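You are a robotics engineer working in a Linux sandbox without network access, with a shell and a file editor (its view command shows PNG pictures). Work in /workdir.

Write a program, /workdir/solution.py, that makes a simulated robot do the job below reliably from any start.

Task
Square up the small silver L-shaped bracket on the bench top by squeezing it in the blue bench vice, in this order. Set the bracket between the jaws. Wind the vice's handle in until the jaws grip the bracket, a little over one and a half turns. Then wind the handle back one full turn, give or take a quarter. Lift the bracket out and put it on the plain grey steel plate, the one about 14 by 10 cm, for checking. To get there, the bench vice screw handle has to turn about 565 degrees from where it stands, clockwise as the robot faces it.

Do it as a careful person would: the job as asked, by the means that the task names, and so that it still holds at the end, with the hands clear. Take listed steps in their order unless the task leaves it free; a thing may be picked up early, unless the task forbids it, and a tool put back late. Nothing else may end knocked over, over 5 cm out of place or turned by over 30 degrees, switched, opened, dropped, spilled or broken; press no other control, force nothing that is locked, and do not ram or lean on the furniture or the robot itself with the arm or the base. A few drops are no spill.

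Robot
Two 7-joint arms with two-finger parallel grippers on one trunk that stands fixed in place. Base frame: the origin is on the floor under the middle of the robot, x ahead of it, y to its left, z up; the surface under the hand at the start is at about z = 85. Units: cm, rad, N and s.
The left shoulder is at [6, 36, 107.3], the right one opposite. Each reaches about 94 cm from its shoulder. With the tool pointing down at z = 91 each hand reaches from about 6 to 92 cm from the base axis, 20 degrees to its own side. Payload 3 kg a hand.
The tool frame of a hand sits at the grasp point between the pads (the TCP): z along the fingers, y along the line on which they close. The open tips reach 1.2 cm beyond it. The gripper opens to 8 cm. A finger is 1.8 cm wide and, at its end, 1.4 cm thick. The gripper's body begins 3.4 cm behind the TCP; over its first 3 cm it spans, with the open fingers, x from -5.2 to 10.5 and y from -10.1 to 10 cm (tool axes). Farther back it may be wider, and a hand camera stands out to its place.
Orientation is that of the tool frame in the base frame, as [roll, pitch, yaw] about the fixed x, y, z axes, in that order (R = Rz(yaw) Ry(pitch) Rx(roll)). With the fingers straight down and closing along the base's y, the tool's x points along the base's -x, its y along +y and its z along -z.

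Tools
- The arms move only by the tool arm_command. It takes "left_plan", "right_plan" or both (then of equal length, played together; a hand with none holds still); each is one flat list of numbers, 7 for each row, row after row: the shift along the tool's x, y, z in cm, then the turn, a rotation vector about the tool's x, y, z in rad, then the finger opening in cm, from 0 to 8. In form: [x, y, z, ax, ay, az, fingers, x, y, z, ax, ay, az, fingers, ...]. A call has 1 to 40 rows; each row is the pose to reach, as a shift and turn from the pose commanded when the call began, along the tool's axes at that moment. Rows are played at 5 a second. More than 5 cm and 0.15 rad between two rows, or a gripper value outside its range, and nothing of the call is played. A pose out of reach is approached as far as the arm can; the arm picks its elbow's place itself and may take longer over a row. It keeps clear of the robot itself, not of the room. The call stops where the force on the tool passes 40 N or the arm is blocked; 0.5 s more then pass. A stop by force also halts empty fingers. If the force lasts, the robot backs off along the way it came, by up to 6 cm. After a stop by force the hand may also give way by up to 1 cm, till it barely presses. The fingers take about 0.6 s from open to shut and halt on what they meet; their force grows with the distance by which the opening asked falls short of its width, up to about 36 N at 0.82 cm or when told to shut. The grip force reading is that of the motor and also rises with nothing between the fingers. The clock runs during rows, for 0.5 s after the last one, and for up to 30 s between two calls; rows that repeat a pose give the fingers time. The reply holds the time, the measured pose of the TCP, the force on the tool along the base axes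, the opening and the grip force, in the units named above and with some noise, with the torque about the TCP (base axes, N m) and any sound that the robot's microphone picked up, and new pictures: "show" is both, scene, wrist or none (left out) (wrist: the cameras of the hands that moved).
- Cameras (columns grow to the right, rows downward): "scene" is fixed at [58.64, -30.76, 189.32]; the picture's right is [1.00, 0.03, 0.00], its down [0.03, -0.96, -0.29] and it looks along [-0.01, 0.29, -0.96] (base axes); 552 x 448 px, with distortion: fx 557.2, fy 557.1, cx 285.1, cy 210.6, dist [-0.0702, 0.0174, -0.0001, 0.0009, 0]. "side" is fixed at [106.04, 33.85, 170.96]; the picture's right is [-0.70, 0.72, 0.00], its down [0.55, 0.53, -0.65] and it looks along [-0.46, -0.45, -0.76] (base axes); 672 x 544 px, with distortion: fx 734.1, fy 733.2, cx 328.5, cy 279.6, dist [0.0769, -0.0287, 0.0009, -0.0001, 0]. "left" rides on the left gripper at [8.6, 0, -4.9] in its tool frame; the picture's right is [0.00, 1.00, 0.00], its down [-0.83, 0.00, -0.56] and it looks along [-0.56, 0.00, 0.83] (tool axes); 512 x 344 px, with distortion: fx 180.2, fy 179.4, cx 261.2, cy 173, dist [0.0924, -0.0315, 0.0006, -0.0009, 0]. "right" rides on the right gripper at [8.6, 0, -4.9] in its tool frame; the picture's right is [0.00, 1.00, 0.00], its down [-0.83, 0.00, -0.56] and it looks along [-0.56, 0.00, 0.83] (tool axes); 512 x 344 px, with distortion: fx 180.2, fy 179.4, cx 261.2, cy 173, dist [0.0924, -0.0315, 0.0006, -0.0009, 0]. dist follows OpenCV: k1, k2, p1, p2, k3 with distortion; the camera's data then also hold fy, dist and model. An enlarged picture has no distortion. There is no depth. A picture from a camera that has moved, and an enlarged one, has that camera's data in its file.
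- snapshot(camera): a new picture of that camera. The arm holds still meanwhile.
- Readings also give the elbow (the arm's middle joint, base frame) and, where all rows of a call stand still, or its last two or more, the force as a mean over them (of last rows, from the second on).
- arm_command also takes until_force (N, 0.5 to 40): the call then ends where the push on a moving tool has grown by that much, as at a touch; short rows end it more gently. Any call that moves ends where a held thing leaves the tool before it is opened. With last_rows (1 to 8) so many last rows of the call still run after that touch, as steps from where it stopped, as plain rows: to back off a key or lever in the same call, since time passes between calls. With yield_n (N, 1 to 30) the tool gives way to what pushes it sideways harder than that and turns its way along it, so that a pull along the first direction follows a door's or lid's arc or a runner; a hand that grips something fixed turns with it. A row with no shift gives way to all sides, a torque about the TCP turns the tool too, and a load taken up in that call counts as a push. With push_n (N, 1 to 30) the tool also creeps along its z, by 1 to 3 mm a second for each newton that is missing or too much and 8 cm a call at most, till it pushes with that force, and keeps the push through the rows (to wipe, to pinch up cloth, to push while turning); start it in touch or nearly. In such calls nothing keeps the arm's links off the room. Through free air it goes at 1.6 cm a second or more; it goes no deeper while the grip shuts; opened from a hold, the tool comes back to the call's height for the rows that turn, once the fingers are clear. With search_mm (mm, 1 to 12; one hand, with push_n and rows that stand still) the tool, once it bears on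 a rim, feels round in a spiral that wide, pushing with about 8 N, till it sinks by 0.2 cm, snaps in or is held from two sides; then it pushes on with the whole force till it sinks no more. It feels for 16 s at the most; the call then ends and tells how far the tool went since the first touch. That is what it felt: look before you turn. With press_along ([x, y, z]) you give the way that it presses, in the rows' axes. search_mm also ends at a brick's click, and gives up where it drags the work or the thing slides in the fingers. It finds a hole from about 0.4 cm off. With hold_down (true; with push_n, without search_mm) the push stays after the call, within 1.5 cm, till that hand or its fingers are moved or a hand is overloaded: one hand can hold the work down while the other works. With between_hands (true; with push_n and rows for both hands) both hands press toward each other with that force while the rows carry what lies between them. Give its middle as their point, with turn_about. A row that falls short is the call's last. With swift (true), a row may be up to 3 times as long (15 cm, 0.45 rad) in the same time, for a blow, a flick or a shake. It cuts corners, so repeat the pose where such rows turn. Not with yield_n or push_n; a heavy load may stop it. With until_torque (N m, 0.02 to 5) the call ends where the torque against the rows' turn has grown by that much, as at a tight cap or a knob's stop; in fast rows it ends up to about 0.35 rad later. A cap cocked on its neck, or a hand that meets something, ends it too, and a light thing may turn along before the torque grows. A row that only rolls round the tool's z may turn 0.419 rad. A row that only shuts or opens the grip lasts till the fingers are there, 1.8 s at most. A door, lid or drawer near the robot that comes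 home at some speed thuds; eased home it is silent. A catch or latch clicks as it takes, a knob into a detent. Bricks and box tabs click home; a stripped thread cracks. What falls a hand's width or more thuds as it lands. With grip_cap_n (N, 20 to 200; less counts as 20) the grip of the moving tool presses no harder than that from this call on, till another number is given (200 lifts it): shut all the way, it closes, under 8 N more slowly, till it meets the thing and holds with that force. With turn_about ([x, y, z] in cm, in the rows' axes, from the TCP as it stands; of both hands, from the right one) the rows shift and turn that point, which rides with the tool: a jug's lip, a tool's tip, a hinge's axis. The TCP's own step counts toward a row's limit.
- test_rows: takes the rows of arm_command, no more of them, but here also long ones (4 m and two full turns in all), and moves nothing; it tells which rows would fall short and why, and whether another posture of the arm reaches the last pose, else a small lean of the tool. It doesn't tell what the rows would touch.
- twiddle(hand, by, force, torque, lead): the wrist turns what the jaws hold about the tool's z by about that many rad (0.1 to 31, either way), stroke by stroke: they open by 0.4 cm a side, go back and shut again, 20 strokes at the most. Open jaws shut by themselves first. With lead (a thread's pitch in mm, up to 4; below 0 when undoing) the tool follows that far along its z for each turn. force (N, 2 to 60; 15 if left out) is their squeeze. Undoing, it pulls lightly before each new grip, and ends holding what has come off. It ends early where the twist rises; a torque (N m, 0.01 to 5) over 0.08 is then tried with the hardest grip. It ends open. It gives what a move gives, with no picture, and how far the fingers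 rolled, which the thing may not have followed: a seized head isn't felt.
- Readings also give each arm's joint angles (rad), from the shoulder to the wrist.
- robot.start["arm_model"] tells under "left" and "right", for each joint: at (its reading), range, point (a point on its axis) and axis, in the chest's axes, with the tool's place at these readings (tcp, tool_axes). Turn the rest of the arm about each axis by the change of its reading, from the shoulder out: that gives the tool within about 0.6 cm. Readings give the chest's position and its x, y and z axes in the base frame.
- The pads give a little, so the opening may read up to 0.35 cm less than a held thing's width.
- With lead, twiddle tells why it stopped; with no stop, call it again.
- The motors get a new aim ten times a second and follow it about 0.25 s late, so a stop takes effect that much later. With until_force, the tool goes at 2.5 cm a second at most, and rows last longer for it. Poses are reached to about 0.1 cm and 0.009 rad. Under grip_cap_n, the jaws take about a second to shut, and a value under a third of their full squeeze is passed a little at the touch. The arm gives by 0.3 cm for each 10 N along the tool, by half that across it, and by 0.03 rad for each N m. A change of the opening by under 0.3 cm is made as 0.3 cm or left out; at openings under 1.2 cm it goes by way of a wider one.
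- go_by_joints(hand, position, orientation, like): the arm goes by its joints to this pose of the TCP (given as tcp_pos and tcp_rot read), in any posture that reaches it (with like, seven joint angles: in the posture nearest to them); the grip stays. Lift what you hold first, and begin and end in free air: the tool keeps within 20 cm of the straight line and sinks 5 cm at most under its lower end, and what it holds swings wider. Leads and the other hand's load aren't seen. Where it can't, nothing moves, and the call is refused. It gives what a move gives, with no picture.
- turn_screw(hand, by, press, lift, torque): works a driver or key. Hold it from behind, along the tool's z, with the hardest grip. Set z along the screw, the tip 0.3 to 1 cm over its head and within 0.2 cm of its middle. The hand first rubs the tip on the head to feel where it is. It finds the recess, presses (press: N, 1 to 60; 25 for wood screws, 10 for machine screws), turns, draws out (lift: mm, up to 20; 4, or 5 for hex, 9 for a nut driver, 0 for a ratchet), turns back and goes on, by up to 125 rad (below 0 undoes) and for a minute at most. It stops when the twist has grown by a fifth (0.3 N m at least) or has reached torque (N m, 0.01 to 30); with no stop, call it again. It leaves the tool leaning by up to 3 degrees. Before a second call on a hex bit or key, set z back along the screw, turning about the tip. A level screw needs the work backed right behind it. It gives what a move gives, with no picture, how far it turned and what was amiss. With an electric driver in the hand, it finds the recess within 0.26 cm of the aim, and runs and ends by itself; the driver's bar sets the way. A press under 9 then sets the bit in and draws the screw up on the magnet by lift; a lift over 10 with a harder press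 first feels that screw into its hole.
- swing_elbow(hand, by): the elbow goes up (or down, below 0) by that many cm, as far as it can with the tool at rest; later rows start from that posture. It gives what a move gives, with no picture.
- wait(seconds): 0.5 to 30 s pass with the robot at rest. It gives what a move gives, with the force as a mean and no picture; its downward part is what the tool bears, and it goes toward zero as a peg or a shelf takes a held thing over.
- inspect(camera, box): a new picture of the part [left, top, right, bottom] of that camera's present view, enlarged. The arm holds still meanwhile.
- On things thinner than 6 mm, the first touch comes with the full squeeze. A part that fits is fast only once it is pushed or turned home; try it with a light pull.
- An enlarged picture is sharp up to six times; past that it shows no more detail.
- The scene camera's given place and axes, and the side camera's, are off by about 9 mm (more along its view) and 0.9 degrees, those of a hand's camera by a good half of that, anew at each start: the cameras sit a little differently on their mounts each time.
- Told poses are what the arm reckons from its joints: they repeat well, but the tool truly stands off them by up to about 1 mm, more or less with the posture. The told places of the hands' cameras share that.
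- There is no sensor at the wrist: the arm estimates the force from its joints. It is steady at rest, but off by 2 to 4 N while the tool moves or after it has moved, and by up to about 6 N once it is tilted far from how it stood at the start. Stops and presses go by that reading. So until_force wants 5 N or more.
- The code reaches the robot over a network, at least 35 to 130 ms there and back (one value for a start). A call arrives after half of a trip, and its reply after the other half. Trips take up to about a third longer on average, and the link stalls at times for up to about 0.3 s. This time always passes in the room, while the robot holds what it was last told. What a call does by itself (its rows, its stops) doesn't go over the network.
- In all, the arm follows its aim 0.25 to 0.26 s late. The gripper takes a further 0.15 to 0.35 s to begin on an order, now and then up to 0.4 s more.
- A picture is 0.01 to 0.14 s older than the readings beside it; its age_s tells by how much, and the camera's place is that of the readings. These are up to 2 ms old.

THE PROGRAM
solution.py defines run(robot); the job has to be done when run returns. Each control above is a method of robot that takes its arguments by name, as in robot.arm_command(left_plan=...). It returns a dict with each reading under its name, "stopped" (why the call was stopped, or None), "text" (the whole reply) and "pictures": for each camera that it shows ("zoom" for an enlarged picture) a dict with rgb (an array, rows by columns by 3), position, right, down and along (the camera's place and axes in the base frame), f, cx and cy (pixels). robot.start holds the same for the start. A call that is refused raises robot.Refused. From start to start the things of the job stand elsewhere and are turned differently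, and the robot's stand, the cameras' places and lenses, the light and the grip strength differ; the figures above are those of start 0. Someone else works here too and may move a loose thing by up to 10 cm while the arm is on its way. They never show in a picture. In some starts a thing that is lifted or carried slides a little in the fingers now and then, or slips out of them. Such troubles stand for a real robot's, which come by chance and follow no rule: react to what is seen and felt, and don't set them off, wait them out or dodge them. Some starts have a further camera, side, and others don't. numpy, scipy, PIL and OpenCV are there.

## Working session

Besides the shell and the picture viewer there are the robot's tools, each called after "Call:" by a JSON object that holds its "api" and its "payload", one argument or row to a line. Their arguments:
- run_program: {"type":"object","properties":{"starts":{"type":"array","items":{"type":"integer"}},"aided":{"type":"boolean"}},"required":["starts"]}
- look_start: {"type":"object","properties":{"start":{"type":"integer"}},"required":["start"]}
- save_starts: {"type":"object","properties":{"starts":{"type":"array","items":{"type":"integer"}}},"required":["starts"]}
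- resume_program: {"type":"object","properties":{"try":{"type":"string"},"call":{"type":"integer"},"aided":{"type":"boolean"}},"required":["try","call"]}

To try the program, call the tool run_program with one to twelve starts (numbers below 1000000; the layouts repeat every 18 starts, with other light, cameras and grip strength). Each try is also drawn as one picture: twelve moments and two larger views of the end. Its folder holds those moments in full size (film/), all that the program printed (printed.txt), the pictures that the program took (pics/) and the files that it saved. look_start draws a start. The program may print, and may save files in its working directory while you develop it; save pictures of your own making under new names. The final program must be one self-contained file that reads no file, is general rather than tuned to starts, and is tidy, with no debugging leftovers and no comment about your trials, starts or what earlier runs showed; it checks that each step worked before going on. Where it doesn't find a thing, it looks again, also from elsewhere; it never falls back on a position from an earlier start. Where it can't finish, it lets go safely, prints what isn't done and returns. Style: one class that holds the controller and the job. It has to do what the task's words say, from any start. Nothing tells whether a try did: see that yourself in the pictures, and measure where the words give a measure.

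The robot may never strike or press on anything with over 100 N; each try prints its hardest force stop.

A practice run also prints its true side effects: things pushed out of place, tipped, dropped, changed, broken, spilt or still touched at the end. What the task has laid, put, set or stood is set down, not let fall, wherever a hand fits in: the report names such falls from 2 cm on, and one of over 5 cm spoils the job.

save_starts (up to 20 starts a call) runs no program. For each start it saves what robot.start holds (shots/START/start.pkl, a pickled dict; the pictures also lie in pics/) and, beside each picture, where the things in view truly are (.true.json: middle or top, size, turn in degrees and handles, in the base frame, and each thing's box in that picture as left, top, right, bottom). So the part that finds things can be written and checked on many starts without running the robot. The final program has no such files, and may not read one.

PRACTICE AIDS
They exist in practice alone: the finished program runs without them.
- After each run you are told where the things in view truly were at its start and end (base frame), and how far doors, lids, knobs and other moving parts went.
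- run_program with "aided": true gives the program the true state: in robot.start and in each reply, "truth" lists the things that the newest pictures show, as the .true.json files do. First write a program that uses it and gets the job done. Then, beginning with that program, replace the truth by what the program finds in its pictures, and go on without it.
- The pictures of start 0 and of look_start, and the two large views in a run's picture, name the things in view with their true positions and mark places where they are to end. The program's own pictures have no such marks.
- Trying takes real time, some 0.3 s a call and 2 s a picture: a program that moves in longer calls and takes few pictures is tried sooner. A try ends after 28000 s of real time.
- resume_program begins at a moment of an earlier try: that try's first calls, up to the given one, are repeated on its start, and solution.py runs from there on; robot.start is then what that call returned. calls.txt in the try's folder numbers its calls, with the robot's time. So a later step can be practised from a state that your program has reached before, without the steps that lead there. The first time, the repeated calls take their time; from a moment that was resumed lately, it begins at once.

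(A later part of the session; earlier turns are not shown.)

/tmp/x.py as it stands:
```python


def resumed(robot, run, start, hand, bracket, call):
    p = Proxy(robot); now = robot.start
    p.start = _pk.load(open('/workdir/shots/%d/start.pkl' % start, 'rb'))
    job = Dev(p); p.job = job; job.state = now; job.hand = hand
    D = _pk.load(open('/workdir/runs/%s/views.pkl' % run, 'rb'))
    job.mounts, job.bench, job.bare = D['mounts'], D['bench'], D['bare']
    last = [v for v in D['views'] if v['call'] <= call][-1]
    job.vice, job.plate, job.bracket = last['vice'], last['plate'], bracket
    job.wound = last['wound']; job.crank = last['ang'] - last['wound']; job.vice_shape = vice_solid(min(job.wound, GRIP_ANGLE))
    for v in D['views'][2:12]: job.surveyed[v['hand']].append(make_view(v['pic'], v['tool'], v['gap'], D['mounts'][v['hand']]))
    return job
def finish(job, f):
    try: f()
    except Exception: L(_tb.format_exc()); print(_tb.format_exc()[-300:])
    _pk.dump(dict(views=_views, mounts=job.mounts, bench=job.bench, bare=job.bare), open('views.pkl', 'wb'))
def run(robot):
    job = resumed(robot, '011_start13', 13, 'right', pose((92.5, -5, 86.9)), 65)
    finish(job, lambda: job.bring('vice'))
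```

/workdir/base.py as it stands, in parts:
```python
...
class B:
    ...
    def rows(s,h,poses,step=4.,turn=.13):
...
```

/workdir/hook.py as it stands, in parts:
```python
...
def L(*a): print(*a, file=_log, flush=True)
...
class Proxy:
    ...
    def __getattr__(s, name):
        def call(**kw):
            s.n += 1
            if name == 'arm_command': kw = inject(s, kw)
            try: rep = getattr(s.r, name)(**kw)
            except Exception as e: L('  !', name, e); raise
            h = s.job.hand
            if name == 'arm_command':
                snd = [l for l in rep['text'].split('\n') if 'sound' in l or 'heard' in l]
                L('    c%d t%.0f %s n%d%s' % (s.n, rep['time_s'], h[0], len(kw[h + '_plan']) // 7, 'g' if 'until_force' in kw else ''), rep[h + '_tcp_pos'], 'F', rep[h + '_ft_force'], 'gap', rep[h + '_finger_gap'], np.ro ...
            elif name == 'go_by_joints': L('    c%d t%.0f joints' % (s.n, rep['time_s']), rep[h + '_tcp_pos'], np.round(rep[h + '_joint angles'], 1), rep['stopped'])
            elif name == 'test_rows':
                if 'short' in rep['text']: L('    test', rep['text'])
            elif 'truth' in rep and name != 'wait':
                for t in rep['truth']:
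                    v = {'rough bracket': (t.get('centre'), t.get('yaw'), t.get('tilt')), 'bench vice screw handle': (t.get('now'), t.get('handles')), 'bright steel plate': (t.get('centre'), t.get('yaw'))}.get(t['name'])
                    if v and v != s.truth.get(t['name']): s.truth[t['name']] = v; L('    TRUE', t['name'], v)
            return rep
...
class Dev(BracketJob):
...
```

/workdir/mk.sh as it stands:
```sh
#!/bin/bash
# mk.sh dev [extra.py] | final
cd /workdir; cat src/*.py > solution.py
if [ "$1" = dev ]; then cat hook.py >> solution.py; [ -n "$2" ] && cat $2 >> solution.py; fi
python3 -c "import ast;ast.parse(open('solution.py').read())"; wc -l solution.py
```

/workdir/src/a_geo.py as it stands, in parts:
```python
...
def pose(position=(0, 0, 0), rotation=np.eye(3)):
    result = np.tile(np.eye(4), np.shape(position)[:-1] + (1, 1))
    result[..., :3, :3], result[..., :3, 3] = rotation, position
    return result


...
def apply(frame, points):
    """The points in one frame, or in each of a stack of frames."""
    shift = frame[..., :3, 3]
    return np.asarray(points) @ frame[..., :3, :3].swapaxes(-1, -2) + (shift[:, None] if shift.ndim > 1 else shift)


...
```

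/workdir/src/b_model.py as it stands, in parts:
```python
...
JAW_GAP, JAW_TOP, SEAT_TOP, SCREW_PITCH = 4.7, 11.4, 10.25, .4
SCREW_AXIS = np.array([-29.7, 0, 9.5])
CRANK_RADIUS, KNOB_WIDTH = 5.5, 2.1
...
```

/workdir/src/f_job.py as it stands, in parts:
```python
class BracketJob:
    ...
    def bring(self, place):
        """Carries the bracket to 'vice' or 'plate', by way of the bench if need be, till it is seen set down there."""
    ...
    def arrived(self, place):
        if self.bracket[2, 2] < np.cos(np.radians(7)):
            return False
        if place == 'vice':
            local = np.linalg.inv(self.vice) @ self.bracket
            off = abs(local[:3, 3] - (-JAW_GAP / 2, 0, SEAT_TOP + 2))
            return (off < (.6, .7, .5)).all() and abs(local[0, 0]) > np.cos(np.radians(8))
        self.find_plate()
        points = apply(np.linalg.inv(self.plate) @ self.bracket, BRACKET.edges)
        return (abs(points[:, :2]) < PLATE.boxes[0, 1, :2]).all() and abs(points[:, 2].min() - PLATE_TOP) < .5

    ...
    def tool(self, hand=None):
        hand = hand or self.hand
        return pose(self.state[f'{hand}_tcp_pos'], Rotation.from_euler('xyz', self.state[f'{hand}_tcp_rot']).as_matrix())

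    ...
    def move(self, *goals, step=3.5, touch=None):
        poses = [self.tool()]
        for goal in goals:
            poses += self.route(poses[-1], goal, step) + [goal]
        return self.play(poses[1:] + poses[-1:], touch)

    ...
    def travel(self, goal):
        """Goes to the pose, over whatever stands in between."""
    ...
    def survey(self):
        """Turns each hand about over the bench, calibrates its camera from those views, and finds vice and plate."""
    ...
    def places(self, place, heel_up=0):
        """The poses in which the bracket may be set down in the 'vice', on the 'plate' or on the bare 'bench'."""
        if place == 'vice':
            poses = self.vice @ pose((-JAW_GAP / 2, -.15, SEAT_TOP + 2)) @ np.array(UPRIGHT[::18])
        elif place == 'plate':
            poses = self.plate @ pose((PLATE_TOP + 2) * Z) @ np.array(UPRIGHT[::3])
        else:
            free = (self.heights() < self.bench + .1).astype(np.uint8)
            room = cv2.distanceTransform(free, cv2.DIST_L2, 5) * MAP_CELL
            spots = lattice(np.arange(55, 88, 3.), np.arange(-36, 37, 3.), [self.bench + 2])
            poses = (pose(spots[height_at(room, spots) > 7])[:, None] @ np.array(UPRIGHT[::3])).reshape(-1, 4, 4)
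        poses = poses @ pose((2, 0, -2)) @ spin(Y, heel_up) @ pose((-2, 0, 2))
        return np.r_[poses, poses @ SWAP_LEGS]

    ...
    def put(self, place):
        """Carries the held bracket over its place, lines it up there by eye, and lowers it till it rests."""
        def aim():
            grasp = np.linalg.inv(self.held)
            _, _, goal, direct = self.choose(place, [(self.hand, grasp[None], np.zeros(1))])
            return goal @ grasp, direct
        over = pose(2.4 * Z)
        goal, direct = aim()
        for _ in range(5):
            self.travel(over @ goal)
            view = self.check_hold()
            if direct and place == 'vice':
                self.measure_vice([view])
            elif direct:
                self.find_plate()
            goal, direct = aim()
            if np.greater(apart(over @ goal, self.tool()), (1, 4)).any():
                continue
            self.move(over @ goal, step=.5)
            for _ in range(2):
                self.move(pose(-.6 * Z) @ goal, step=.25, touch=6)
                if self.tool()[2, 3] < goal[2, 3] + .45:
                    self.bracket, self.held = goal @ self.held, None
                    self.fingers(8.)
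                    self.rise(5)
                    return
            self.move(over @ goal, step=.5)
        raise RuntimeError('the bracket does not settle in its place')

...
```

```bash
cd /workdir; cat > lg.sh <<'EOF'
#!/bin/bash
# lg.sh run [from-pattern] : condensed log
awk -v pat="${2:-.}" '$0~pat{f=1} f' runs/$1/log.txt | grep -v "^> find_bracket\|^> examine\|^> check_hold\|^> let_go\|^> find_plate\|measure_vice" | awk '!/^    c[0-9]+ t/ || /stopped/' | sed 's/np\.int64//; s/np\.float64//g; s/np\.True_/T/; s/np\.False_/F/; s/the force on the tool changed.*/touch/; s/; the comm.*//; s/\] gap \([0-9.]*\) \[[^]]*\]/] gap \1/; s/  */ /g' | cut -c1-140
EOF
chmod +x lg.sh; ./lg.sh 014_start13
```

```text
> bring vice
 TRUE rough bracket ([92.5, -4.8, 87.0], 91.0, 0)
 TRUE bench vice screw handle (-0.0, [[52.8, 10.0, 100.0]])
 TRUE bright steel plate ([84.0, -26.0, 85.6], -180.0)
 polish br 1 [3, 2] 0.69 [92.51 -5.01 86.91] [ 0.2 -0.3 0.7]
< examine (T, '[92.51 -5.01 86.91] [0. 0. 0.7]') cpu1
> pick vice
< choose ('right', (185), '[ 73. -12. 86.97] [ 0. 0. -60.]', False) cpu0
 polish br 1 [4] 0.78 [92.57 -5.05 86.92] [0. 0. 0.5]
 polish br 1 [5] 0.67 [92.56 -5.09 86.74] [0. 0. 0.4]
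 TRUE rough bracket ([92.3, -5.8, 87.0], 41.0, 0)
 polish br 1 [6] 0.61 [92.32 -6. 87.02] [ 0.1 0.1 -49. ]
< pick ('[-0.4 1.59 0.74] [130. -0. 90.]', 0.99) cpu1
> put vice
< choose ('right', (0), '[ 73. -12. 86.97] [ 0. 0. -60.]', False) cpu0
 TRUE rough bracket ([73.1, -11.8, 89.4], 30.0, 0)
 polish br 1 [7] 0.53 [ 73.13 -11.97 89.08] [ 0.6 -1. -60.2]
 polish br 1 [7] 0.58 [ 73.1 -12.04 89.33] [ -0.1 -0.2 -60. ]
< check_hold [-0.4 1.59 0.74] [130. -0. 90.] cpu0
< choose ('right', (0), '[ 73. -12. 86.97] [ 0. 0. -60.]', False) cpu0
 c20 t125 r n15g [71.96, -10.77, 87.78] F [2.8, 1.2, 2.0] gap 0.99 stopped in row 13 (right hand): touch
 TRUE rough bracket ([73.1, -11.8, 87.0], 30.0, 0)
 polish br 1 [9, 8] 0.74 [ 73. -11.99 86.88] [ 0.2 0.2 -60.1]
< examine (T, '[ 73. -11.99 86.88] [ 0. 0. -60.1]') cpu1
< arrived False cpu0
> pick vice
< choose ('left', (43), '[79.66 9.67 97.19] [0. 0. 0.1]', True) cpu0
 polish br 1 [10] 0.70 [ 72.82 -11.91 86.91] [ 0. 0. -60.1]
 polish br 1 [11] 0.73 [ 72.83 -11.89 86.89] [ 0. 0. -59.9]
 TRUE rough bracket ([73.0, -11.9, 87.0], 30.0, 0)
 polish br 1 [12] 0.71 [ 72.76 -11.93 86.88] [ 0.2 0.1 -60. ]
< pick ('[1.03 0.09 1.37] [-179.9 -22.5 -0.3]', 6.0) cpu1
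> put vice
< choose ('left', (0), '[79.66 9.67 97.19] [0. 0. 0.1]', True) cpu0
 c44 t162 l n23 [72.07, -10.61, 95.65] F [-1.2, -1.9, -1.6] gap 2.73 stopped in row 5 (left hand): the held thing left the tool
< X put it slipped out of the fingers
 TRUE rough bracket ([73.0, -12.0, 87.0], 30.0, 0)
 polish br 1 [14, 13] 0.72 [ 72.74 -12.21 86.93] [ 0.1 -0.1 -59.7]
< examine (T, '[ 72.74 -12.21 86.93] [ 0. 0. -59.7]') cpu1
> pick vice
< choose ('left', (43), '[79.66 9.67 97.19] [0. 0. 0.1]', True) cpu0
 polish br 1 [15] 0.73 [ 72.74 -12.09 86.9 ] [ 0. 0. -59.3]
 polish br 1 [16] 0.74 [ 72.75 -12.06 86.85] [ 0. 0. -59.2]
 TRUE rough bracket ([72.9, -12.1, 87.0], 31.0, 0)
 polish br 1 [17] 0.71 [ 72.68 -12.1 86.85] [ 0.1 0.3 -58.9]
< pick ('[1.01 0.08 1.42] [-179.8 -22.5 -0.5]', 6.0) cpu1
> put vice
< choose ('left', (0), '[79.66 9.67 97.19] [0. 0. 0.1]', True) cpu0
 c63 t184 l n24 [71.96, -10.74, 94.49] F [0.3, -0.2, -2.6] gap 3.15 stopped in row 4 (left hand): the held thing left the tool
< X put it slipped out of the fingers
 TRUE rough bracket ([72.7, -11.8, 87.0], 33.0, 0)
 polish br 1 [19, 18] 0.71 [ 72.52 -12. 86.89] [ 0.1 -0.1 -57. ]
< examine (T, '[ 72.52 -12. 86.89] [ 0. 0. -57.]') cpu1
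> pick vice
< choose ('left', (43), '[79.66 9.67 97.19] [0. 0. 0.1]', True) cpu0
 polish br 1 [20] 0.72 [ 72.5 -11.92 86.86] [ 0. 0. -56.9]
 polish br 1 [21] 0.73 [ 72.5 -11.89 86.81] [ 0. 0. -56.3]
 TRUE rough bracket ([72.7, -11.9, 87.0], 33.0, 0)
 polish br 1 [22] 0.70 [ 72.45 -11.96 86.85] [ 0.1 0.3 -56.4]
< pick ('[1.03 0.09 1.41] [-179.7 -22.5 -0.7]', 6.0) cpu1
> put vice
< choose ('left', (0), '[79.66 9.67 97.19] [0. 0. 0.1]', True) cpu0
 TRUE rough bracket ([79.8, 9.9, 99.6], 89.0, 1)
 polish br 1 [23] 0.58 [79.7 9.64 99.6 ] [-0.3 4.7 -0.4]
 polish br 1 [23] 0.59 [79.58 9.68 99.43] [-0.4 0.8 -0.3]
< check_hold [1.03 0.09 1.41] [-179.7 -22.5 -0.7] cpu0
< choose ('left', (0), '[79.58 9.63 97.19] [0. 0. 0.]', True) cpu0
 c86 t215 l n15g [78.07, 9.73, 98.04] F [-1.3, -1.3, -0.9] gap 6.0 stopped in row 14 (left hand): touch
 TRUE rough bracket ([79.8, 9.8, 97.3], 90.0, 0)
 polish br 1 [25, 24] 0.68 [79.57 9.62 97.27] [-0.1 0.4 0. ]
< examine (T, '[79.57 9.62 97.27] [0. 0. 0.]') cpu1
< arrived True cpu0
```

```bash
cd /workdir; for r in 008_start1 009_start1 010_start1 010_start5 010_start7 010_start8 011_start8 011_start12 011_start17; do echo $r $(awk '/> wind/{exit} /TRUE rough/{t=$0} END{print t}' runs/$r/log.txt | cut -c24-50); done
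python3 - <<'EOF'
p='src/f_job.py'; s=open(p).read()
s=s.replace("        for _ in range(5):\n            self.travel(over @ goal)","        asides = [0, -.25, .25, -.45, .45]\n        for _ in range(8):\n            self.travel(over @ goal)")
s=s.replace('''                continue
            self.move(over @ goal, step=.5)
''','''                continue
            goal = pose(asides[0] * self.vice[:3, 0]) @ goal
            asides = np.roll(asides, -1)
            self.move(over @ goal, step=.5)
''')
open(p,'w').write(s)
p='hook.py'; s=open(p).read()
s=s.replace("            h = s.job.hand\n","            h = s.job.hand\n            if getattr(s, 'faked', 0): rep['stopped'] = 'FAKE the held thing left the tool'; s.faked = 0\n")
open(p,'w').write(s)
open('drops.py','w').write('''

import os as _os
_dice = np.random.default_rng(SEED + int(_tm.time()) % 1000)
_armed = [0]
def inject(s, kw):
    job = s.job; key = job.hand + '_plan'; rows = np.reshape(kw[key], (-1, 7))
    if _armed[0] and job.held is not None and len(rows) > 9:
        local = apply(np.linalg.inv(job.vice) @ job.tool(), rows[:, :3])
        near = np.flatnonzero((abs(local[:, 1]) < 14) & (local[:, 2] > 13.5))
        if len(near):
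            k = _dice.choice(near); rows = rows[:k + 3].copy(); rows[max(k - 1, 0):, 6] = 8
            L('    DROP at', local[k]); _armed[0] = 0; s.faked = 1
            return {key: rows.ravel().tolist()}
    return kw
def run(robot):
    p = Proxy(robot); job = Dev(p); p.job = job
    try:
        job.survey()
        for n in range(CYCLES):
            _armed[0] = 1
            job.bring(('vice', 'plate')[n % 2])
    except Exception as e: L(_tb.format_exc()); print('cycle', n, e)
    _pk.dump(dict(views=_views, mounts=job.mounts, bench=job.bench, bare=job.bare), open('views.pkl', 'wb'))
_print = print
def print(*a):
    if 'cycle' in a: _print(*a)
''')
EOF
(echo; echo "SEED=1; CYCLES=6"; cat drops.py) > /tmp/x.py; ./mk.sh dev /tmp/x.py
```

```text
008_start1 ([79.9, 9.9, 97.3], 90.0, 0
009_start1 ([79.9, 9.9, 97.3], 90.0, 0
010_start1 ([79.8, 9.9, 97.3], 90.0, 0
010_start5 ([74.9, 4.9, 97.3], 90.0, 0
010_start7 ([84.8, 14.8, 97.3], 90.0,
010_start8 ([74.8, 14.9, 97.3], 90.0,
011_start8 ([74.8, 14.9, 97.3], 90.0,
011_start12 ([79.8, 9.9, 97.3], 90.0, 0
011_start17 ([84.9, 14.9, 97.3], 90.0,
1195 solution.py
```

Call:
{"api": "run_program", "payload": {
  "starts": [2,3,4,10],
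  "aided": true
}}

```text
start 2: the program crashed; ended at 0 s after 0 calls; force stops 0; side effects: none; picture: runs/015_start2/film.png
truly, at the start (base frame, cm): rough bracket middle [85.0, -11.0, 87.0], turned 90.0 degrees; bench vice top [79.7, 10.0, 95.3], turned -90.0 degrees; bench vice screw handle middle [56.9, 10.0, 97.3], turned to -0.0 degrees (shut 0.0, open 360.0); bright steel plate middle [84.0, -26.0, 85.6], turned 180.0 degrees; bench vice jaw middle [74.4, 10.0, 94.7], slid to -0.0 (shut 1.1, open -5.0); sanding block middle [65.0, -40.0, 86.5], turned 90.0 degrees
truly, at the end (base frame, cm): rough bracket middle [85.0, -11.0, 87.0], turned 90.0 degrees; bench vice top [79.7, 10.0, 95.3], turned -90.0 degrees; bench vice screw handle middle [56.9, 10.0, 97.3], turned to -0.0 degrees (shut 0.0, open 360.0); bright steel plate middle [84.0, -26.0, 85.6], turned 180.0 degrees; bench vice jaw middle [74.4, 10.0, 94.7], slid to -0.0 (shut 1.1, open -5.0); sanding block middle [65.0, -40.0, 86.5], turned 90.0 degrees
truly, parts that move: bench vice screw handle turns from 0 (shut) to 360 (open) degrees: -0 at the start, -0 to -0 on the way, -0 at the end; bench vice jaw slides from 11 (shut) to -50 (open) mm: -0 at the start, -0 to -0 on the way, -0 at the end
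Traceback (most recent call last):
  File "solution.py", line 1187, in run
    job.survey()
    ~~~~~~~~~~^^
  File "solution.py", line 1154, in g
    if name not in ('choose', 'measure_vice', 'measure_crank', 'arrived'): L('>', name, *[x if isinstance(x, (str, int, float)) else '' for x in a])
                                                                           ~^^^^^^^^^^^^^^^^^^^^^^^^^^^^^^^^^^^^^^^^^^^^^^^^^^^^^^^^^^^^^^^^^^^^^^^^
  File "solution.py", line 1113, in L
    def L(*a): print(*a, file=_log, flush=True)
               ~~~~~^^^^^^^^^^^^^^^^^^^^^^^^^^^
TypeError: print() got an unexpected keyword argument 'file'

During handling of the above exception, another exception occurred:

Traceback (most recent call last):
  File "solution.py", line 1191, in run
    except Exception as e: L(_tb.format_exc()); print('cycle', n, e)
                           ~^^^^^^^^^^^^^^^^^^
  File "solution.py", line 1113, in L
    def L(*a): print(*a, file=_log, flush=True)
               ~~~~~^^^^^^^^^^^^^^^^^^^^^^^^^^^
TypeError: print() got an unexpected keyword argument 'file'

start 3: the program crashed; ended at 0 s after 0 calls; force stops 0; side effects: none; picture: runs/015_start3/film.png
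truly, at the start (base frame, cm): rough bracket middle [85.0, -11.0, 87.0], turned 90.0 degrees; bench vice top [79.7, 10.0, 95.3], turned -90.0 degrees; bench vice screw handle middle [56.9, 10.0, 97.3], turned to -0.0 degrees (shut 0.0, open 360.0); bright steel plate middle [84.0, -26.0, 85.6], turned -180.0 degrees; bench vice jaw middle [74.4, 10.0, 94.7], slid to -0.0 (shut 1.1, open -5.0); sanding block middle [65.0, -40.0, 86.5], turned 90.0 degrees; rusty shaft middle [80.0, -43.0, 86.1], turned 90.0 degrees
truly, at the end (base frame, cm): rough bracket middle [85.0, -11.0, 87.0], turned 90.0 degrees; bench vice top [79.7, 10.0, 95.3], turned -90.0 degrees; bench vice screw handle middle [56.9, 10.0, 97.3], turned to -0.0 degrees (shut 0.0, open 360.0); bright steel plate middle [84.0, -26.0, 85.6], turned -180.0 degrees; bench vice jaw middle [74.4, 10.0, 94.7], slid to -0.0 (shut 1.1, open -5.0); sanding block middle [65.0, -40.0, 86.5], turned 90.0 degrees; rusty shaft middle [80.0, -43.0, 86.1], turned 90.0 degrees
truly, parts that move: bench vice screw handle turns from 0 (shut) to 360 (open) degrees: -0 at the start, -0 to -0 on the way, -0 at the end; bench vice jaw slides from 11 (shut) to -50 (open) mm: -0 at the start, -0 to -0 on the way, -0 at the end
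Traceback (most recent call last):
  File "solution.py", line 1187, in run
    job.survey()
    ~~~~~~~~~~^^
  File "solution.py", line 1154, in g
    if name not in ('choose', 'measure_vice', 'measure_crank', 'arrived'): L('>', name, *[x if isinstance(x, (str, int, float)) else '' for x in a])
                                                                           ~^^^^^^^^^^^^^^^^^^^^^^^^^^^^^^^^^^^^^^^^^^^^^^^^^^^^^^^^^^^^^^^^^^^^^^^^
  File "solution.py", line 1113, in L
    def L(*a): print(*a, file=_log, flush=True)
               ~~~~~^^^^^^^^^^^^^^^^^^^^^^^^^^^
TypeError: print() got an unexpected keyword argument 'file'

During handling of the above exception, another exception occurred:

Traceback (most recent call last):
  File "solution.py", line 1191, in run
    except Exception as e: L(_tb.format_exc()); print('cycle', n, e)
                           ~^^^^^^^^^^^^^^^^^^
  File "solution.py", line 1113, in L
    def L(*a): print(*a, file=_log, flush=True)
               ~~~~~^^^^^^^^^^^^^^^^^^^^^^^^^^^
TypeError: print() got an unexpected keyword argument 'file'

start 4: the program crashed; ended at 0 s after 0 calls; force stops 0; side effects: none; picture: runs/015_start4/film.png
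truly, at the start (base frame, cm): rough bracket middle [85.0, -11.0, 87.0], turned 90.0 degrees; bench vice top [79.7, 10.0, 95.3], turned -90.0 degrees; bench vice screw handle middle [56.9, 10.0, 97.3], turned to -0.0 degrees (shut 0.0, open 360.0); bright steel plate middle [84.0, -26.0, 85.6], turned 180.0 degrees; bench vice jaw middle [74.4, 10.0, 94.7], slid to -0.0 (shut 1.1, open -5.0); sanding block middle [65.0, -40.0, 86.5], turned 90.0 degrees
truly, at the end (base frame, cm): rough bracket middle [85.0, -11.0, 87.0], turned 90.0 degrees; bench vice top [79.7, 10.0, 95.3], turned -90.0 degrees; bench vice screw handle middle [56.9, 10.0, 97.3], turned to -0.0 degrees (shut 0.0, open 360.0); bright steel plate middle [84.0, -26.0, 85.6], turned 180.0 degrees; bench vice jaw middle [74.4, 10.0, 94.7], slid to -0.0 (shut 1.1, open -5.0); sanding block middle [65.0, -40.0, 86.5], turned 90.0 degrees
truly, parts that move: bench vice screw handle turns from 0 (shut) to 360 (open) degrees: -0 at the start, -0 to -0 on the way, -0 at the end; bench vice jaw slides from 11 (shut) to -50 (open) mm: -0 at the start, -0 to -0 on the way, -0 at the end
Traceback (most recent call last):
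  File "solution.py", line 1187, in run
    job.survey()
    ~~~~~~~~~~^^
  File "solution.py", line 1154, in g
    if name not in ('choose', 'measure_vice', 'measure_crank', 'arrived'): L('>', name, *[x if isinstance(x, (str, int, float)) else '' for x in a])
                                                                           ~^^^^^^^^^^^^^^^^^^^^^^^^^^^^^^^^^^^^^^^^^^^^^^^^^^^^^^^^^^^^^^^^^^^^^^^^
  File "solution.py", line 1113, in L
    def L(*a): print(*a, file=_log, flush=True)
               ~~~~~^^^^^^^^^^^^^^^^^^^^^^^^^^^
TypeError: print() got an unexpected keyword argument 'file'

During handling of the above exception, another exception occurred:

Traceback (most recent call last):
  File "solution.py", line 1191, in run
    except Exception as e: L(_tb.format_exc()); print('cycle', n, e)
                           ~^^^^^^^^^^^^^^^^^^
  File "solution.py", line 1113, in L
    def L(*a): print(*a, file=_log, flush=True)
               ~~~~~^^^^^^^^^^^^^^^^^^^^^^^^^^^
TypeError: print() got an unexpected keyword argument 'file'

start 10: the program crashed; ended at 0 s after 0 calls; force stops 0; side effects: none; picture: runs/015_start10/film.png
truly, at the start (base frame, cm): rough bracket middle [90.0, -6.0, 87.0], turned 90.0 degrees; bench vice top [84.7, 15.0, 95.3], turned -90.0 degrees; bench vice screw handle middle [61.9, 15.0, 97.3], turned to -0.0 degrees (shut 0.0, open 360.0); bright steel plate middle [89.0, -21.0, 85.6], turned 180.0 degrees; bench vice jaw middle [79.4, 15.0, 94.7], slid to -0.0 (shut 1.1, open -5.0); sanding block middle [70.0, -35.0, 86.5], turned 90.0 degrees
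truly, at the end (base frame, cm): rough bracket middle [90.0, -6.0, 87.0], turned 90.0 degrees; bench vice top [84.7, 15.0, 95.3], turned -90.0 degrees; bench vice screw handle middle [61.9, 15.0, 97.3], turned to -0.0 degrees (shut 0.0, open 360.0); bright steel plate middle [89.0, -21.0, 85.6], turned 180.0 degrees; bench vice jaw middle [79.4, 15.0, 94.7], slid to -0.0 (shut 1.1, open -5.0); sanding block middle [70.0, -35.0, 86.5], turned 90.0 degrees
truly, parts that move: bench vice screw handle turns from 0 (shut) to 360 (open) degrees: -0 at the start, -0 to -0 on the way, -0 at the end; bench vice jaw slides from 11 (shut) to -50 (open) mm: -0 at the start, -0 to -0 on the way, -0 at the end
Traceback (most recent call last):
  File "solution.py", line 1187, in run
    job.survey()
    ~~~~~~~~~~^^
  File "solution.py", line 1154, in g
    if name not in ('choose', 'measure_vice', 'measure_crank', 'arrived'): L('>', name, *[x if isinstance(x, (str, int, float)) else '' for x in a])
                                                                           ~^^^^^^^^^^^^^^^^^^^^^^^^^^^^^^^^^^^^^^^^^^^^^^^^^^^^^^^^^^^^^^^^^^^^^^^^
  File "solution.py", line 1113, in L
    def L(*a): print(*a, file=_log, flush=True)
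               ~~~~~^^^^^^^^^^^^^^^^^^^^^^^^^^^
TypeError: print() got an unexpected keyword argument 'file'

During handling of the above exception, another exception occurred:

Traceback (most recent call last):
  File "solution.py", line 1191, in run
    except Exception as e: L(_tb.format_exc()); print('cycle', n, e)
                           ~^^^^^^^^^^^^^^^^^^
  File "solution.py", line 1113, in L
    def L(*a): print(*a, file=_log, flush=True)
               ~~~~~^^^^^^^^^^^^^^^^^^^^^^^^^^^
TypeError: print() got an unexpected keyword argument 'file'
```

```bash
cd /workdir; python3 - <<'EOF'
s=open('drops.py').read()
s=s.replace('''def print(*a):
    if 'cycle' in a: _print(*a)''','''def print(*a, **k):
    if k or 'cycle' in a: _print(*a, **k)''').replace("    try:\n        job.survey()","    n = -1\n    try:\n        job.survey()").replace("_print = print\n","import builtins; _print = builtins.print\n")
open('drops.py','w').write(s)
p='src/f_job.py'; s=open(p).read()
s=s.replace("poses = self.vice @ pose((-JAW_GAP / 2, -.15, SEAT_TOP + 2)) @","poses = self.vice @ pose(SEAT) @")
s=s.replace("off = abs(local[:3, 3] - (-JAW_GAP / 2, 0, SEAT_TOP + 2))","off = abs(local[:3, 3] - SEAT)")
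s=s.replace("(off < (.6, .7, .5)).all()","(off < (.75, .8, .5)).all()")
open(p,'w').write(s)
p='src/b_model.py'; s=open(p).read()
s=s.replace("SCREW_AXIS = np","SEAT = np.array([-2.5, -.15, SEAT_TOP + 2])\nSCREW_AXIS = np")
open(p,'w').write(s)
EOF
(echo; echo "SEED=1; CYCLES=6"; cat drops.py) > /tmp/x.py; ./mk.sh dev /tmp/x.py
```

```text
1197 solution.py
```

Call:
{"api": "run_program", "payload": {
  "starts": [2],
  "aided": true
}}

```text
start 2: the program ran to its end; ended at 361 s after 293 calls; force stops 0; side effects: rough bracket1 tipped; picture: runs/016_start2/film.png
truly, at the start (base frame, cm): rough bracket middle [85.0, -11.0, 87.0], turned 90.0 degrees; bench vice top [79.7, 10.0, 95.3], turned -90.0 degrees; bench vice screw handle middle [56.9, 10.0, 97.3], turned to -0.0 degrees (shut 0.0, open 360.0); bright steel plate middle [84.0, -26.0, 85.6], turned 180.0 degrees; bench vice jaw middle [74.4, 10.0, 94.7], slid to -0.0 (shut 1.1, open -5.0); sanding block middle [65.0, -40.0, 86.5], turned 90.0 degrees
truly, at the end (base frame, cm): rough bracket middle [79.5, 9.1, 97.3], turned 91.0 degrees; bench vice top [79.7, 10.0, 95.3], turned -90.0 degrees; bench vice screw handle middle [56.9, 10.0, 97.3], turned to -0.0 degrees (shut 0.0, open 360.0); bright steel plate middle [84.0, -26.0, 85.6], turned 180.0 degrees; bench vice jaw middle [74.4, 10.0, 94.7], slid to -0.0 (shut 1.1, open -5.0); rusty flange middle [98.0, -14.0, 86.2], turned 90.0 degrees; ultrasonic bath timer dial middle [111.1, -11.0, 90.5], turned to 0.0 degrees (shut 0.0, open 60.0); ultrasonic bath start button middle [111.5, -21.0, 90.0], slid to -0.0 (shut 0.0, open 0.4); blue rag middle [119.7, 14.2, 85.1], its own corners [[131.0, 5.3, 85.1],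 [128.8, 24.9, 85.1], [109.1, 22.8, 85.2], [111.3, 3.2, 85.2]], 100% lying open
truly, parts that move: bench vice screw handle turns from 0 (shut) to 360 (open) degrees: -0 at the start, -0 to -0 on the way, -0 at the end; bench vice jaw slides from 11 (shut) to -50 (open) mm: -0 at the start, -0 to -0 on the way, -0 at the end; ultrasonic bath timer dial turns from 0 (shut) to 60 (open) degrees: 0 at the start, 0 to 0 on the way, 0 at the end; ultrasonic bath start button slides from 0 (shut) to 4 (open) mm: -0 at the start, -0 to -0 on the way, -0 at the end; ultrasonic bath lid turns from 0 (shut) to 105 (open) degrees: -0 at the start, -0 to -0 on the way, -0 at the end
cycle 1 the bracket does not get to the plate
```

```bash
cd /workdir; cat > dr.sh <<'EOF'
#!/bin/bash
./lg.sh $1 "> bring" | grep "DROP\|< X\|> bring\|< examine\|arrived\|TRUE rough\|Error\|test " | awk '/TRUE/{t=$0; next} /< examine/{sub(/ TRUE rough bracket/,"",t); print $0, "|", t; next} {print}' | cut -c1-130
EOF
chmod +x dr.sh; ./dr.sh 016_start2
```

```text
> bring vice
< examine (T, '[ 84.99 -11.1 86.94] [ 0. 0. -0.1]') cpu0 | 
 DROP at [-2.61 -5.81 16.69]
< X put it slipped out of the fingers
< examine (T, '[ 78.25 -11.98 87. ] [ 0. 0. -158.1]') cpu3 |  ([78.3, -11.9, 87.0], 112.0, 90)
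< examine (T, '[79.68 9.76 97.32] [ 0. 0. -179.8]') cpu0 |  ([79.7, 9.9, 97.3], 90.0, 90)
< arrived True cpu0
> bring plate
< examine (T, '[79.69 9.77 97.27] [ 0. 0. -179.8]') cpu0 |  ([79.7, 9.9, 97.3], 90.0, 90)
< X pick the bracket is not where it was
< examine (T, '[79.69 9.76 97.32] [ 0. 0. -179.7]') cpu0 |  ([79.7, 9.9, 97.3], 90.0, 90)
< X pick the bracket is not where it was
< examine (T, '[79.69 9.77 97.27] [ 0. 0. -179.8]') cpu0 |  ([79.7, 9.9, 97.3], 90.0, 90)
< X pick the bracket is not where it was
< examine (T, '[79.7 9.75 97.22] [ 0. 0. -179.6]') cpu0 |  ([79.7, 9.9, 97.3], 90.0, 90)
< X pick the bracket is not where it was
< examine (T, '[79.7 9.75 97.21] [ 0. 0. -179.5]') cpu1 |  ([79.7, 9.9, 97.3], 90.0, 90)
< X pick the bracket is not where it was
< examine (T, '[79.7 9.77 97.26] [ 0. 0. -179.7]') cpu1 |  ([79.7, 9.9, 97.3], 90.0, 90)
< X pick the bracket is not where it was
< examine (T, '[79.69 9.75 97.3 ] [ 0. 0. -179.9]') cpu0 |  ([79.7, 9.9, 97.3], 90.0, 90)
< X pick the bracket is not where it was
< examine (T, '[79.68 9.76 97.31] [ 0. 0. -179.7]') cpu1 |  ([79.7, 9.9, 97.3], 90.0, 90)
< X pick the bracket is not where it was
< examine (T, '[79.68 9.75 97.3 ] [ 0. 0. -179.6]') cpu0 |  ([79.7, 9.9, 97.3], 90.0, 90)
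< X pick the bracket is not where it was
< examine (T, '[79.69 9.75 97.28] [ 0. 0. -179.6]') cpu0 |  ([79.7, 9.9, 97.3], 90.0, 90)
< X pick the bracket is not where it was
< examine (T, '[79.7 9.7 97.31] [ 0. 0. 179.8]') cpu5 |  ([79.7, 9.8, 97.3], 90.0, 90)
< X pick the bracket is not where it was
< examine (T, '[79.67 9.7 97.3 ] [ 0. 0. -179.8]') cpu1 |  ([79.7, 9.8, 97.3], 90.0, 90)
 DROP at [-0.84 -0.09 16.19]
< X put it slipped out of the fingers
< X bring the bracket does not get to the plate
 raise RuntimeError(f'the bracket does not get to the {place}')
RuntimeError: the bracket does not get to the plate
```

```bash
cd /workdir; ls; wc -l src/*; cat src/a_geo.py src/b_model.py
```

```text
B.npy
D6.pkl
base.py
cal.py
dev.py
dl.npy
dr.sh
drops.py
geo.py
hook.py
lg.sh
mk.sh
mont.py
pics
resume.py
runs
shots
solution.py
src
start0
summ.py
t1.py
t10.py
t11.py
t12.py
t13.py
t14.py
t2.py
t3.py
t4.py
t5.py
t6.py
t7.py
t8.py
t9.py
v
vw.py
  101 src/a_geo.py
   99 src/b_model.py
  167 src/c_vis.py
  101 src/d_search.py
   26 src/e_arm.py
  613 src/f_job.py
 1107 total
"""Square up an L-shaped bracket in a bench vice and lay it on the steel plate.

Lengths are in cm, angles in degrees, and poses are 4 x 4 matrices in the base frame.
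"""
from itertools import chain
from types import SimpleNamespace as Record

import cv2
import numpy as np
from scipy.optimize import least_squares
from scipy.spatial.transform import Rotation

X, Y, Z = np.eye(3)


# ---------------------------------------------------------------- poses and solids

def pose(position=(0, 0, 0), rotation=np.eye(3)):
    result = np.tile(np.eye(4), np.shape(position)[:-1] + (1, 1))
    result[..., :3, :3], result[..., :3, 3] = rotation, position
    return result


def spin(axis, degrees):
    return pose(rotation=Rotation.from_rotvec(axis * np.radians(degrees)).as_matrix())


def nudge(change):
    """The pose for a shift and a rotation vector, or a stack of poses for rows of them."""
    return pose(change[..., :3], Rotation.from_rotvec(change[..., 3:], degrees=True).as_matrix())


def apply(frame, points):
    """The points in one frame, or in each of a stack of frames."""
    shift = frame[..., :3, 3]
    return np.asarray(points) @ frame[..., :3, :3].swapaxes(-1, -2) + (shift[:, None] if shift.ndim > 1 else shift)


def unit(vectors):
    return vectors / (np.linalg.norm(vectors, axis=-1, keepdims=True) + 1e-9)


def apart(a, b):
    """The distance and the angle between two poses."""
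    turn = Rotation.from_matrix(a[:3, :3].T @ b[:3, :3]).magnitude()
    return np.linalg.norm(a[:3, 3] - b[:3, 3]), np.degrees(turn)


def heading(frame):
    return np.degrees(np.arctan2(frame[1, 0], frame[0, 0]))


def spans(*rows):
    """Boxes as their low and high corners, from rows of x0, x1, y0, y1, z0, z1."""
    return np.array(rows, float).reshape(-1, 3, 2).swapaxes(1, 2)


def ticks(low, high, step):
    count = max(1, round((high - low) / step))
    return low + (np.arange(count) + .5) * (high - low) / count


def lattice(*axes):
    return np.stack(np.meshgrid(*axes, indexing='ij'), -1).reshape(-1, len(axes))


def inside(boxes, points):
    points = points[..., None, :]
    return ((points > boxes[:, 0]) & (points < boxes[:, 1])).all(-1).any(-1)


def screened(boxes, points, eye):
    """Which points a box hides from the eye."""
    way = unit(eye - points)
    way = np.where(abs(way) < 1e-9, 1e-9, way)[:, None, None]
    hits = (boxes - points[:, None, None]) / way
    enter, leave = hits.min(2).max(2), hits.max(2).min(2)
    return (leave > np.maximum(enter, 0) + .03).any(1)


def solid(boxes, step, colour=None, holes=()):
    """A solid made of boxes, with points along its edges and hole rims, and over its faces."""
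    edges, faces = [], []
    for box in boxes:
        for k in range(3):
            i, j = (k + 1) % 3, (k + 2) % 3
            axis, u, v = np.eye(3)[[k, i, j]]
            points = lattice(ticks(*box[:, k], step), box[:, i], box[:, j]) @ [axis, u, v]
            filled = sum(inside(boxes, points + .01 * (a * u + b * v)) * 1 for a in (-1, 1) for b in (-1, 1))
            edges += [[*point, *axis] for point in points[filled % 2 == 1]]
            for level, normal in zip(box[:, k], (-axis, axis)):
                points = lattice([level], ticks(*box[:, i], 1.5 * step), ticks(*box[:, j], 1.5 * step)) @ [axis, u, v]
                faces += [[*point, *normal] for point in points[~inside(boxes, points + .01 * normal)]]
    shuffle = np.random.default_rng(0).permutation
    edges, faces, straight = shuffle(edges), shuffle(faces), len(edges)
    for centre, axis, radius in holes:
        rim = np.array([spin(axis, a)[:3, :3] @ np.roll(axis, 1) for a in range(0, 360, 45)])
        edges = np.r_[edges, np.c_[centre + radius * rim, np.cross(axis, rim)]]
    return Record(boxes=boxes, edges=edges[:, :3], tangents=edges[:, 3:], rim=np.arange(len(edges)) >= straight,
                  faces=faces[:, :3], normals=faces[:, 3:], colour=colour)


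# ---------------------------------------------------------------- the things of the job

# The bracket's frame: origin in its middle, x from the upright leg to the tip of the base, y along its length.
BRACKET_BOXES = spans((-1, 2, -3, 3, -2, -1), (-2, -1, -3, 3, -2, 2))
BRACKET_HOLES = [(np.array(centre), axis, .33) for y in (-1.68, 1.68) for face in (-2, -1)
                 for centre, axis in (((.62, y, face), Z), ((face, y, .62), X))]
BRACKET = solid(BRACKET_BOXES, .3, 'grey', BRACKET_HOLES)
SWAP_LEGS = pose(rotation=[Z, -Y, X])

# The plate's frame: origin in the middle of its underside, x along its long side.
PLATE_TOP = 1.2
PLATE = solid(spans((-7, 7, -5, 5, 0, PLATE_TOP)), .6, 'grey')

# The vice's frame: origin on the bench under the middle of the fixed jaw's face, x the way the jaw closes.
JAW_GAP, JAW_TOP, SEAT_TOP, SCREW_PITCH = 4.7, 11.4, 10.25, .4
SEAT = np.array([-2.5, -.15, SEAT_TOP + 2])
SCREW_AXIS = np.array([-29.7, 0, 9.5])
CRANK_RADIUS, KNOB_WIDTH = 5.5, 2.1
GRIP_ANGLE = 565
SWIVEL_BOXES = spans((-14, 1.5, -11.2, 11.2, 0, 2))

# The knob's frame: origin in its thickest part, x along it toward the vice, z outward from the screw.
CRANK_BOXES = spans((-2, 4.7, -1.05, 1.05, -1.05, 1.05), (4.7, 6.7, -1, 1, -6.5, 1))
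CRANK_POINTS = np.r_[lattice([-1.2, -.4, .4, 1.2], [-.8, 0, .8], [-.4, .4]), lattice([2.5, 3.5], [-.5, .5], [-.2, .2]),
                     lattice([5.3, 6.1], [-.6, .6], np.arange(-5, 1))]


def vice_solid(wound=0.):
    """The vice with its screw wound in by so many degrees."""
    jaw = wound / 360 * SCREW_PITCH - JAW_GAP
    return solid(spans(
        (0, .66, -7.45, 7.45, 8, JAW_TOP), (.66, 5.76, -7.4, 7.4, 7.55, 11.35),
        (jaw - .72, jaw, -7.45, 7.45, 8, JAW_TOP), (jaw - 5.95, jaw - .72, -7.4, 7.4, 7.7, 11.25),
        (-3.46, -2.64, -7.47, 7.47, 7.7, SEAT_TOP), (-1, -.15, -7.47, 7.47, 7.7, SEAT_TOP),
        (-1.35, -.05, 3.35, 4.5, SEAT_TOP, 11.25), (-21, -18.55, -2.8, 2.8, 7.55, 10.9),
        (-21, 5.05, -7, 7, 3.5, 7.55), (-19.4, 6.8, -9.6, 9.6, 2, 3.5), (-13, 0, -6, 6, 0, 2)), .6, 'blue')


def knob_frame(vice, angle):
    """The frame of the handle's knob, with the crank so many degrees clockwise from straight up."""
    return vice @ pose(SCREW_AXIS) @ spin(X, angle) @ pose(CRANK_RADIUS * Z)


def hand_boxes(gap):
    """The fingers and the part of the hand's body that its own camera sees, in the tool frame."""
    half = gap / 2
    finger = [(-1., 1., half - .05, half + 1.5, -1., 1.25), (-1.1, 1.1, half + .2, half + 2.2, -2.2, -.7),
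              (-1.3, 1.3, half + .5, half + 3.3, -4., -1.9)]
    return spans(*finger, *[(a, b, -d, -c, e, f) for a, b, c, d, e, f in finger], (-5.2, 2.5, -16, 16, -12, -3.4))


def levelled(bracket):
    """The bracket's pose with its lower leg as the base, and set level if it is nearly so."""
    bracket = max(bracket, bracket @ SWAP_LEGS, key=lambda frame: frame[2, 2])
    return pose(bracket[:3, 3]) @ spin(Z, heading(bracket)) if bracket[2, 2] > np.cos(np.radians(5)) else bracket


def grasp_table():
    """The ways to hold the bracket: the tool's poses in its frame, and the widths held."""
    by_ends = [pose(point) @ spin(Y, angle) @ spin(Z, flip) for point in ((-1.5, 0, .85), (-1.3, 0, -1.3))
               for angle in np.arange(0, 360, 7.5) for flip in (0, 180)]
    by_leg = [pose((-1.5, y, .85)) @ spin(X, angle) @ spin(Z, flip) for y in (-2.3, 0, 2.3)
              for angle in range(70, 291, 10) for flip in (90, -90)]
    grasps, widths = np.array(by_ends + by_leg), np.repeat([6., 1.], [len(by_ends), len(by_leg)])
    free = (apply(np.linalg.inv(grasps), BRACKET.edges)[..., 2] > -3.1).all(1)
    return np.r_[grasps[free], SWAP_LEGS @ grasps[free]], np.tile(widths[free], 2)


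GRASPS, GRASP_WIDTHS = grasp_table()
GRASP_COSTS = 1.5 * (GRASP_WIDTHS < 2) + .3 * abs(GRASPS[:, 1, 3])
SKEWS = np.arange(-60, 61, 10)
OPEN_HAND = spans((-1.2, 1.2, 3.7, 8, -4, 1.5), (-1.2, 1.2, -8, -3.7, -4, 1.5), (-2.5, 2.5, -11, 11, -12, -3.1))
HAND_POINTS = np.r_[
    lattice([-.95, .95], [-5.4, -4, -2.5, -1, 1, 2.5, 4, 5.4], [1.25]), lattice([-1.2, 1.2], [-6.5, 6.5], [-1.5]),
    lattice([-2.3, 2.3], np.linspace(-10, 10, 15), [-3.2]), lattice([0], [-10.2, 10.2], [-3.2, -7, -11]),
    lattice([-3, 3], [-10.5, 10.5], np.linspace(-4.5, -12, 6)), lattice([-3.5, 3.5], [-9, -6, 6, 9], [-12, -15.5]),
    lattice([-5.3, 7, 10.7], [-2.3, 0, 2.3], [-3.8, -8.3]), lattice([-5, 5], [-3, 0, 3], [-12, -16, -20])]
UPRIGHT = [spin(Z, yaw) for yaw in range(0, 360, 10)]
TUMBLED = [turn @ tip for turn in UPRIGHT for tip in (spin(X, 90), *(spin(Y, a) for a in (-20, 20, 45, 70, 135)))]


# ---------------------------------------------------------------- the map of heights

MAP_CORNER, MAP_CELL, MAP_SHAPE = np.array([10., -80.]), .25, (480, 640)


def height_at(heights, points):
    rows, columns = (np.clip((points[..., k] - MAP_CORNER[k]) / MAP_CELL + .5, 0, MAP_SHAPE[k] - 1).astype(int)
                     for k in (0, 1))
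    return heights[rows, columns]


def cover(frame, box, rim=0.):
    """The map's cells under a box and within a rim around it, and the height of its top."""
    corners = apply(frame, lattice(*(box + [[-rim], [rim]]).T))
    outline = cv2.convexHull(np.round((corners[:, :2] - MAP_CORNER)[:, ::-1] / MAP_CELL).astype(np.int32))
    return cv2.fillConvexPoly(np.zeros(MAP_SHAPE, np.uint8), outline, 1) > 0, corners[:, 2].max()
```

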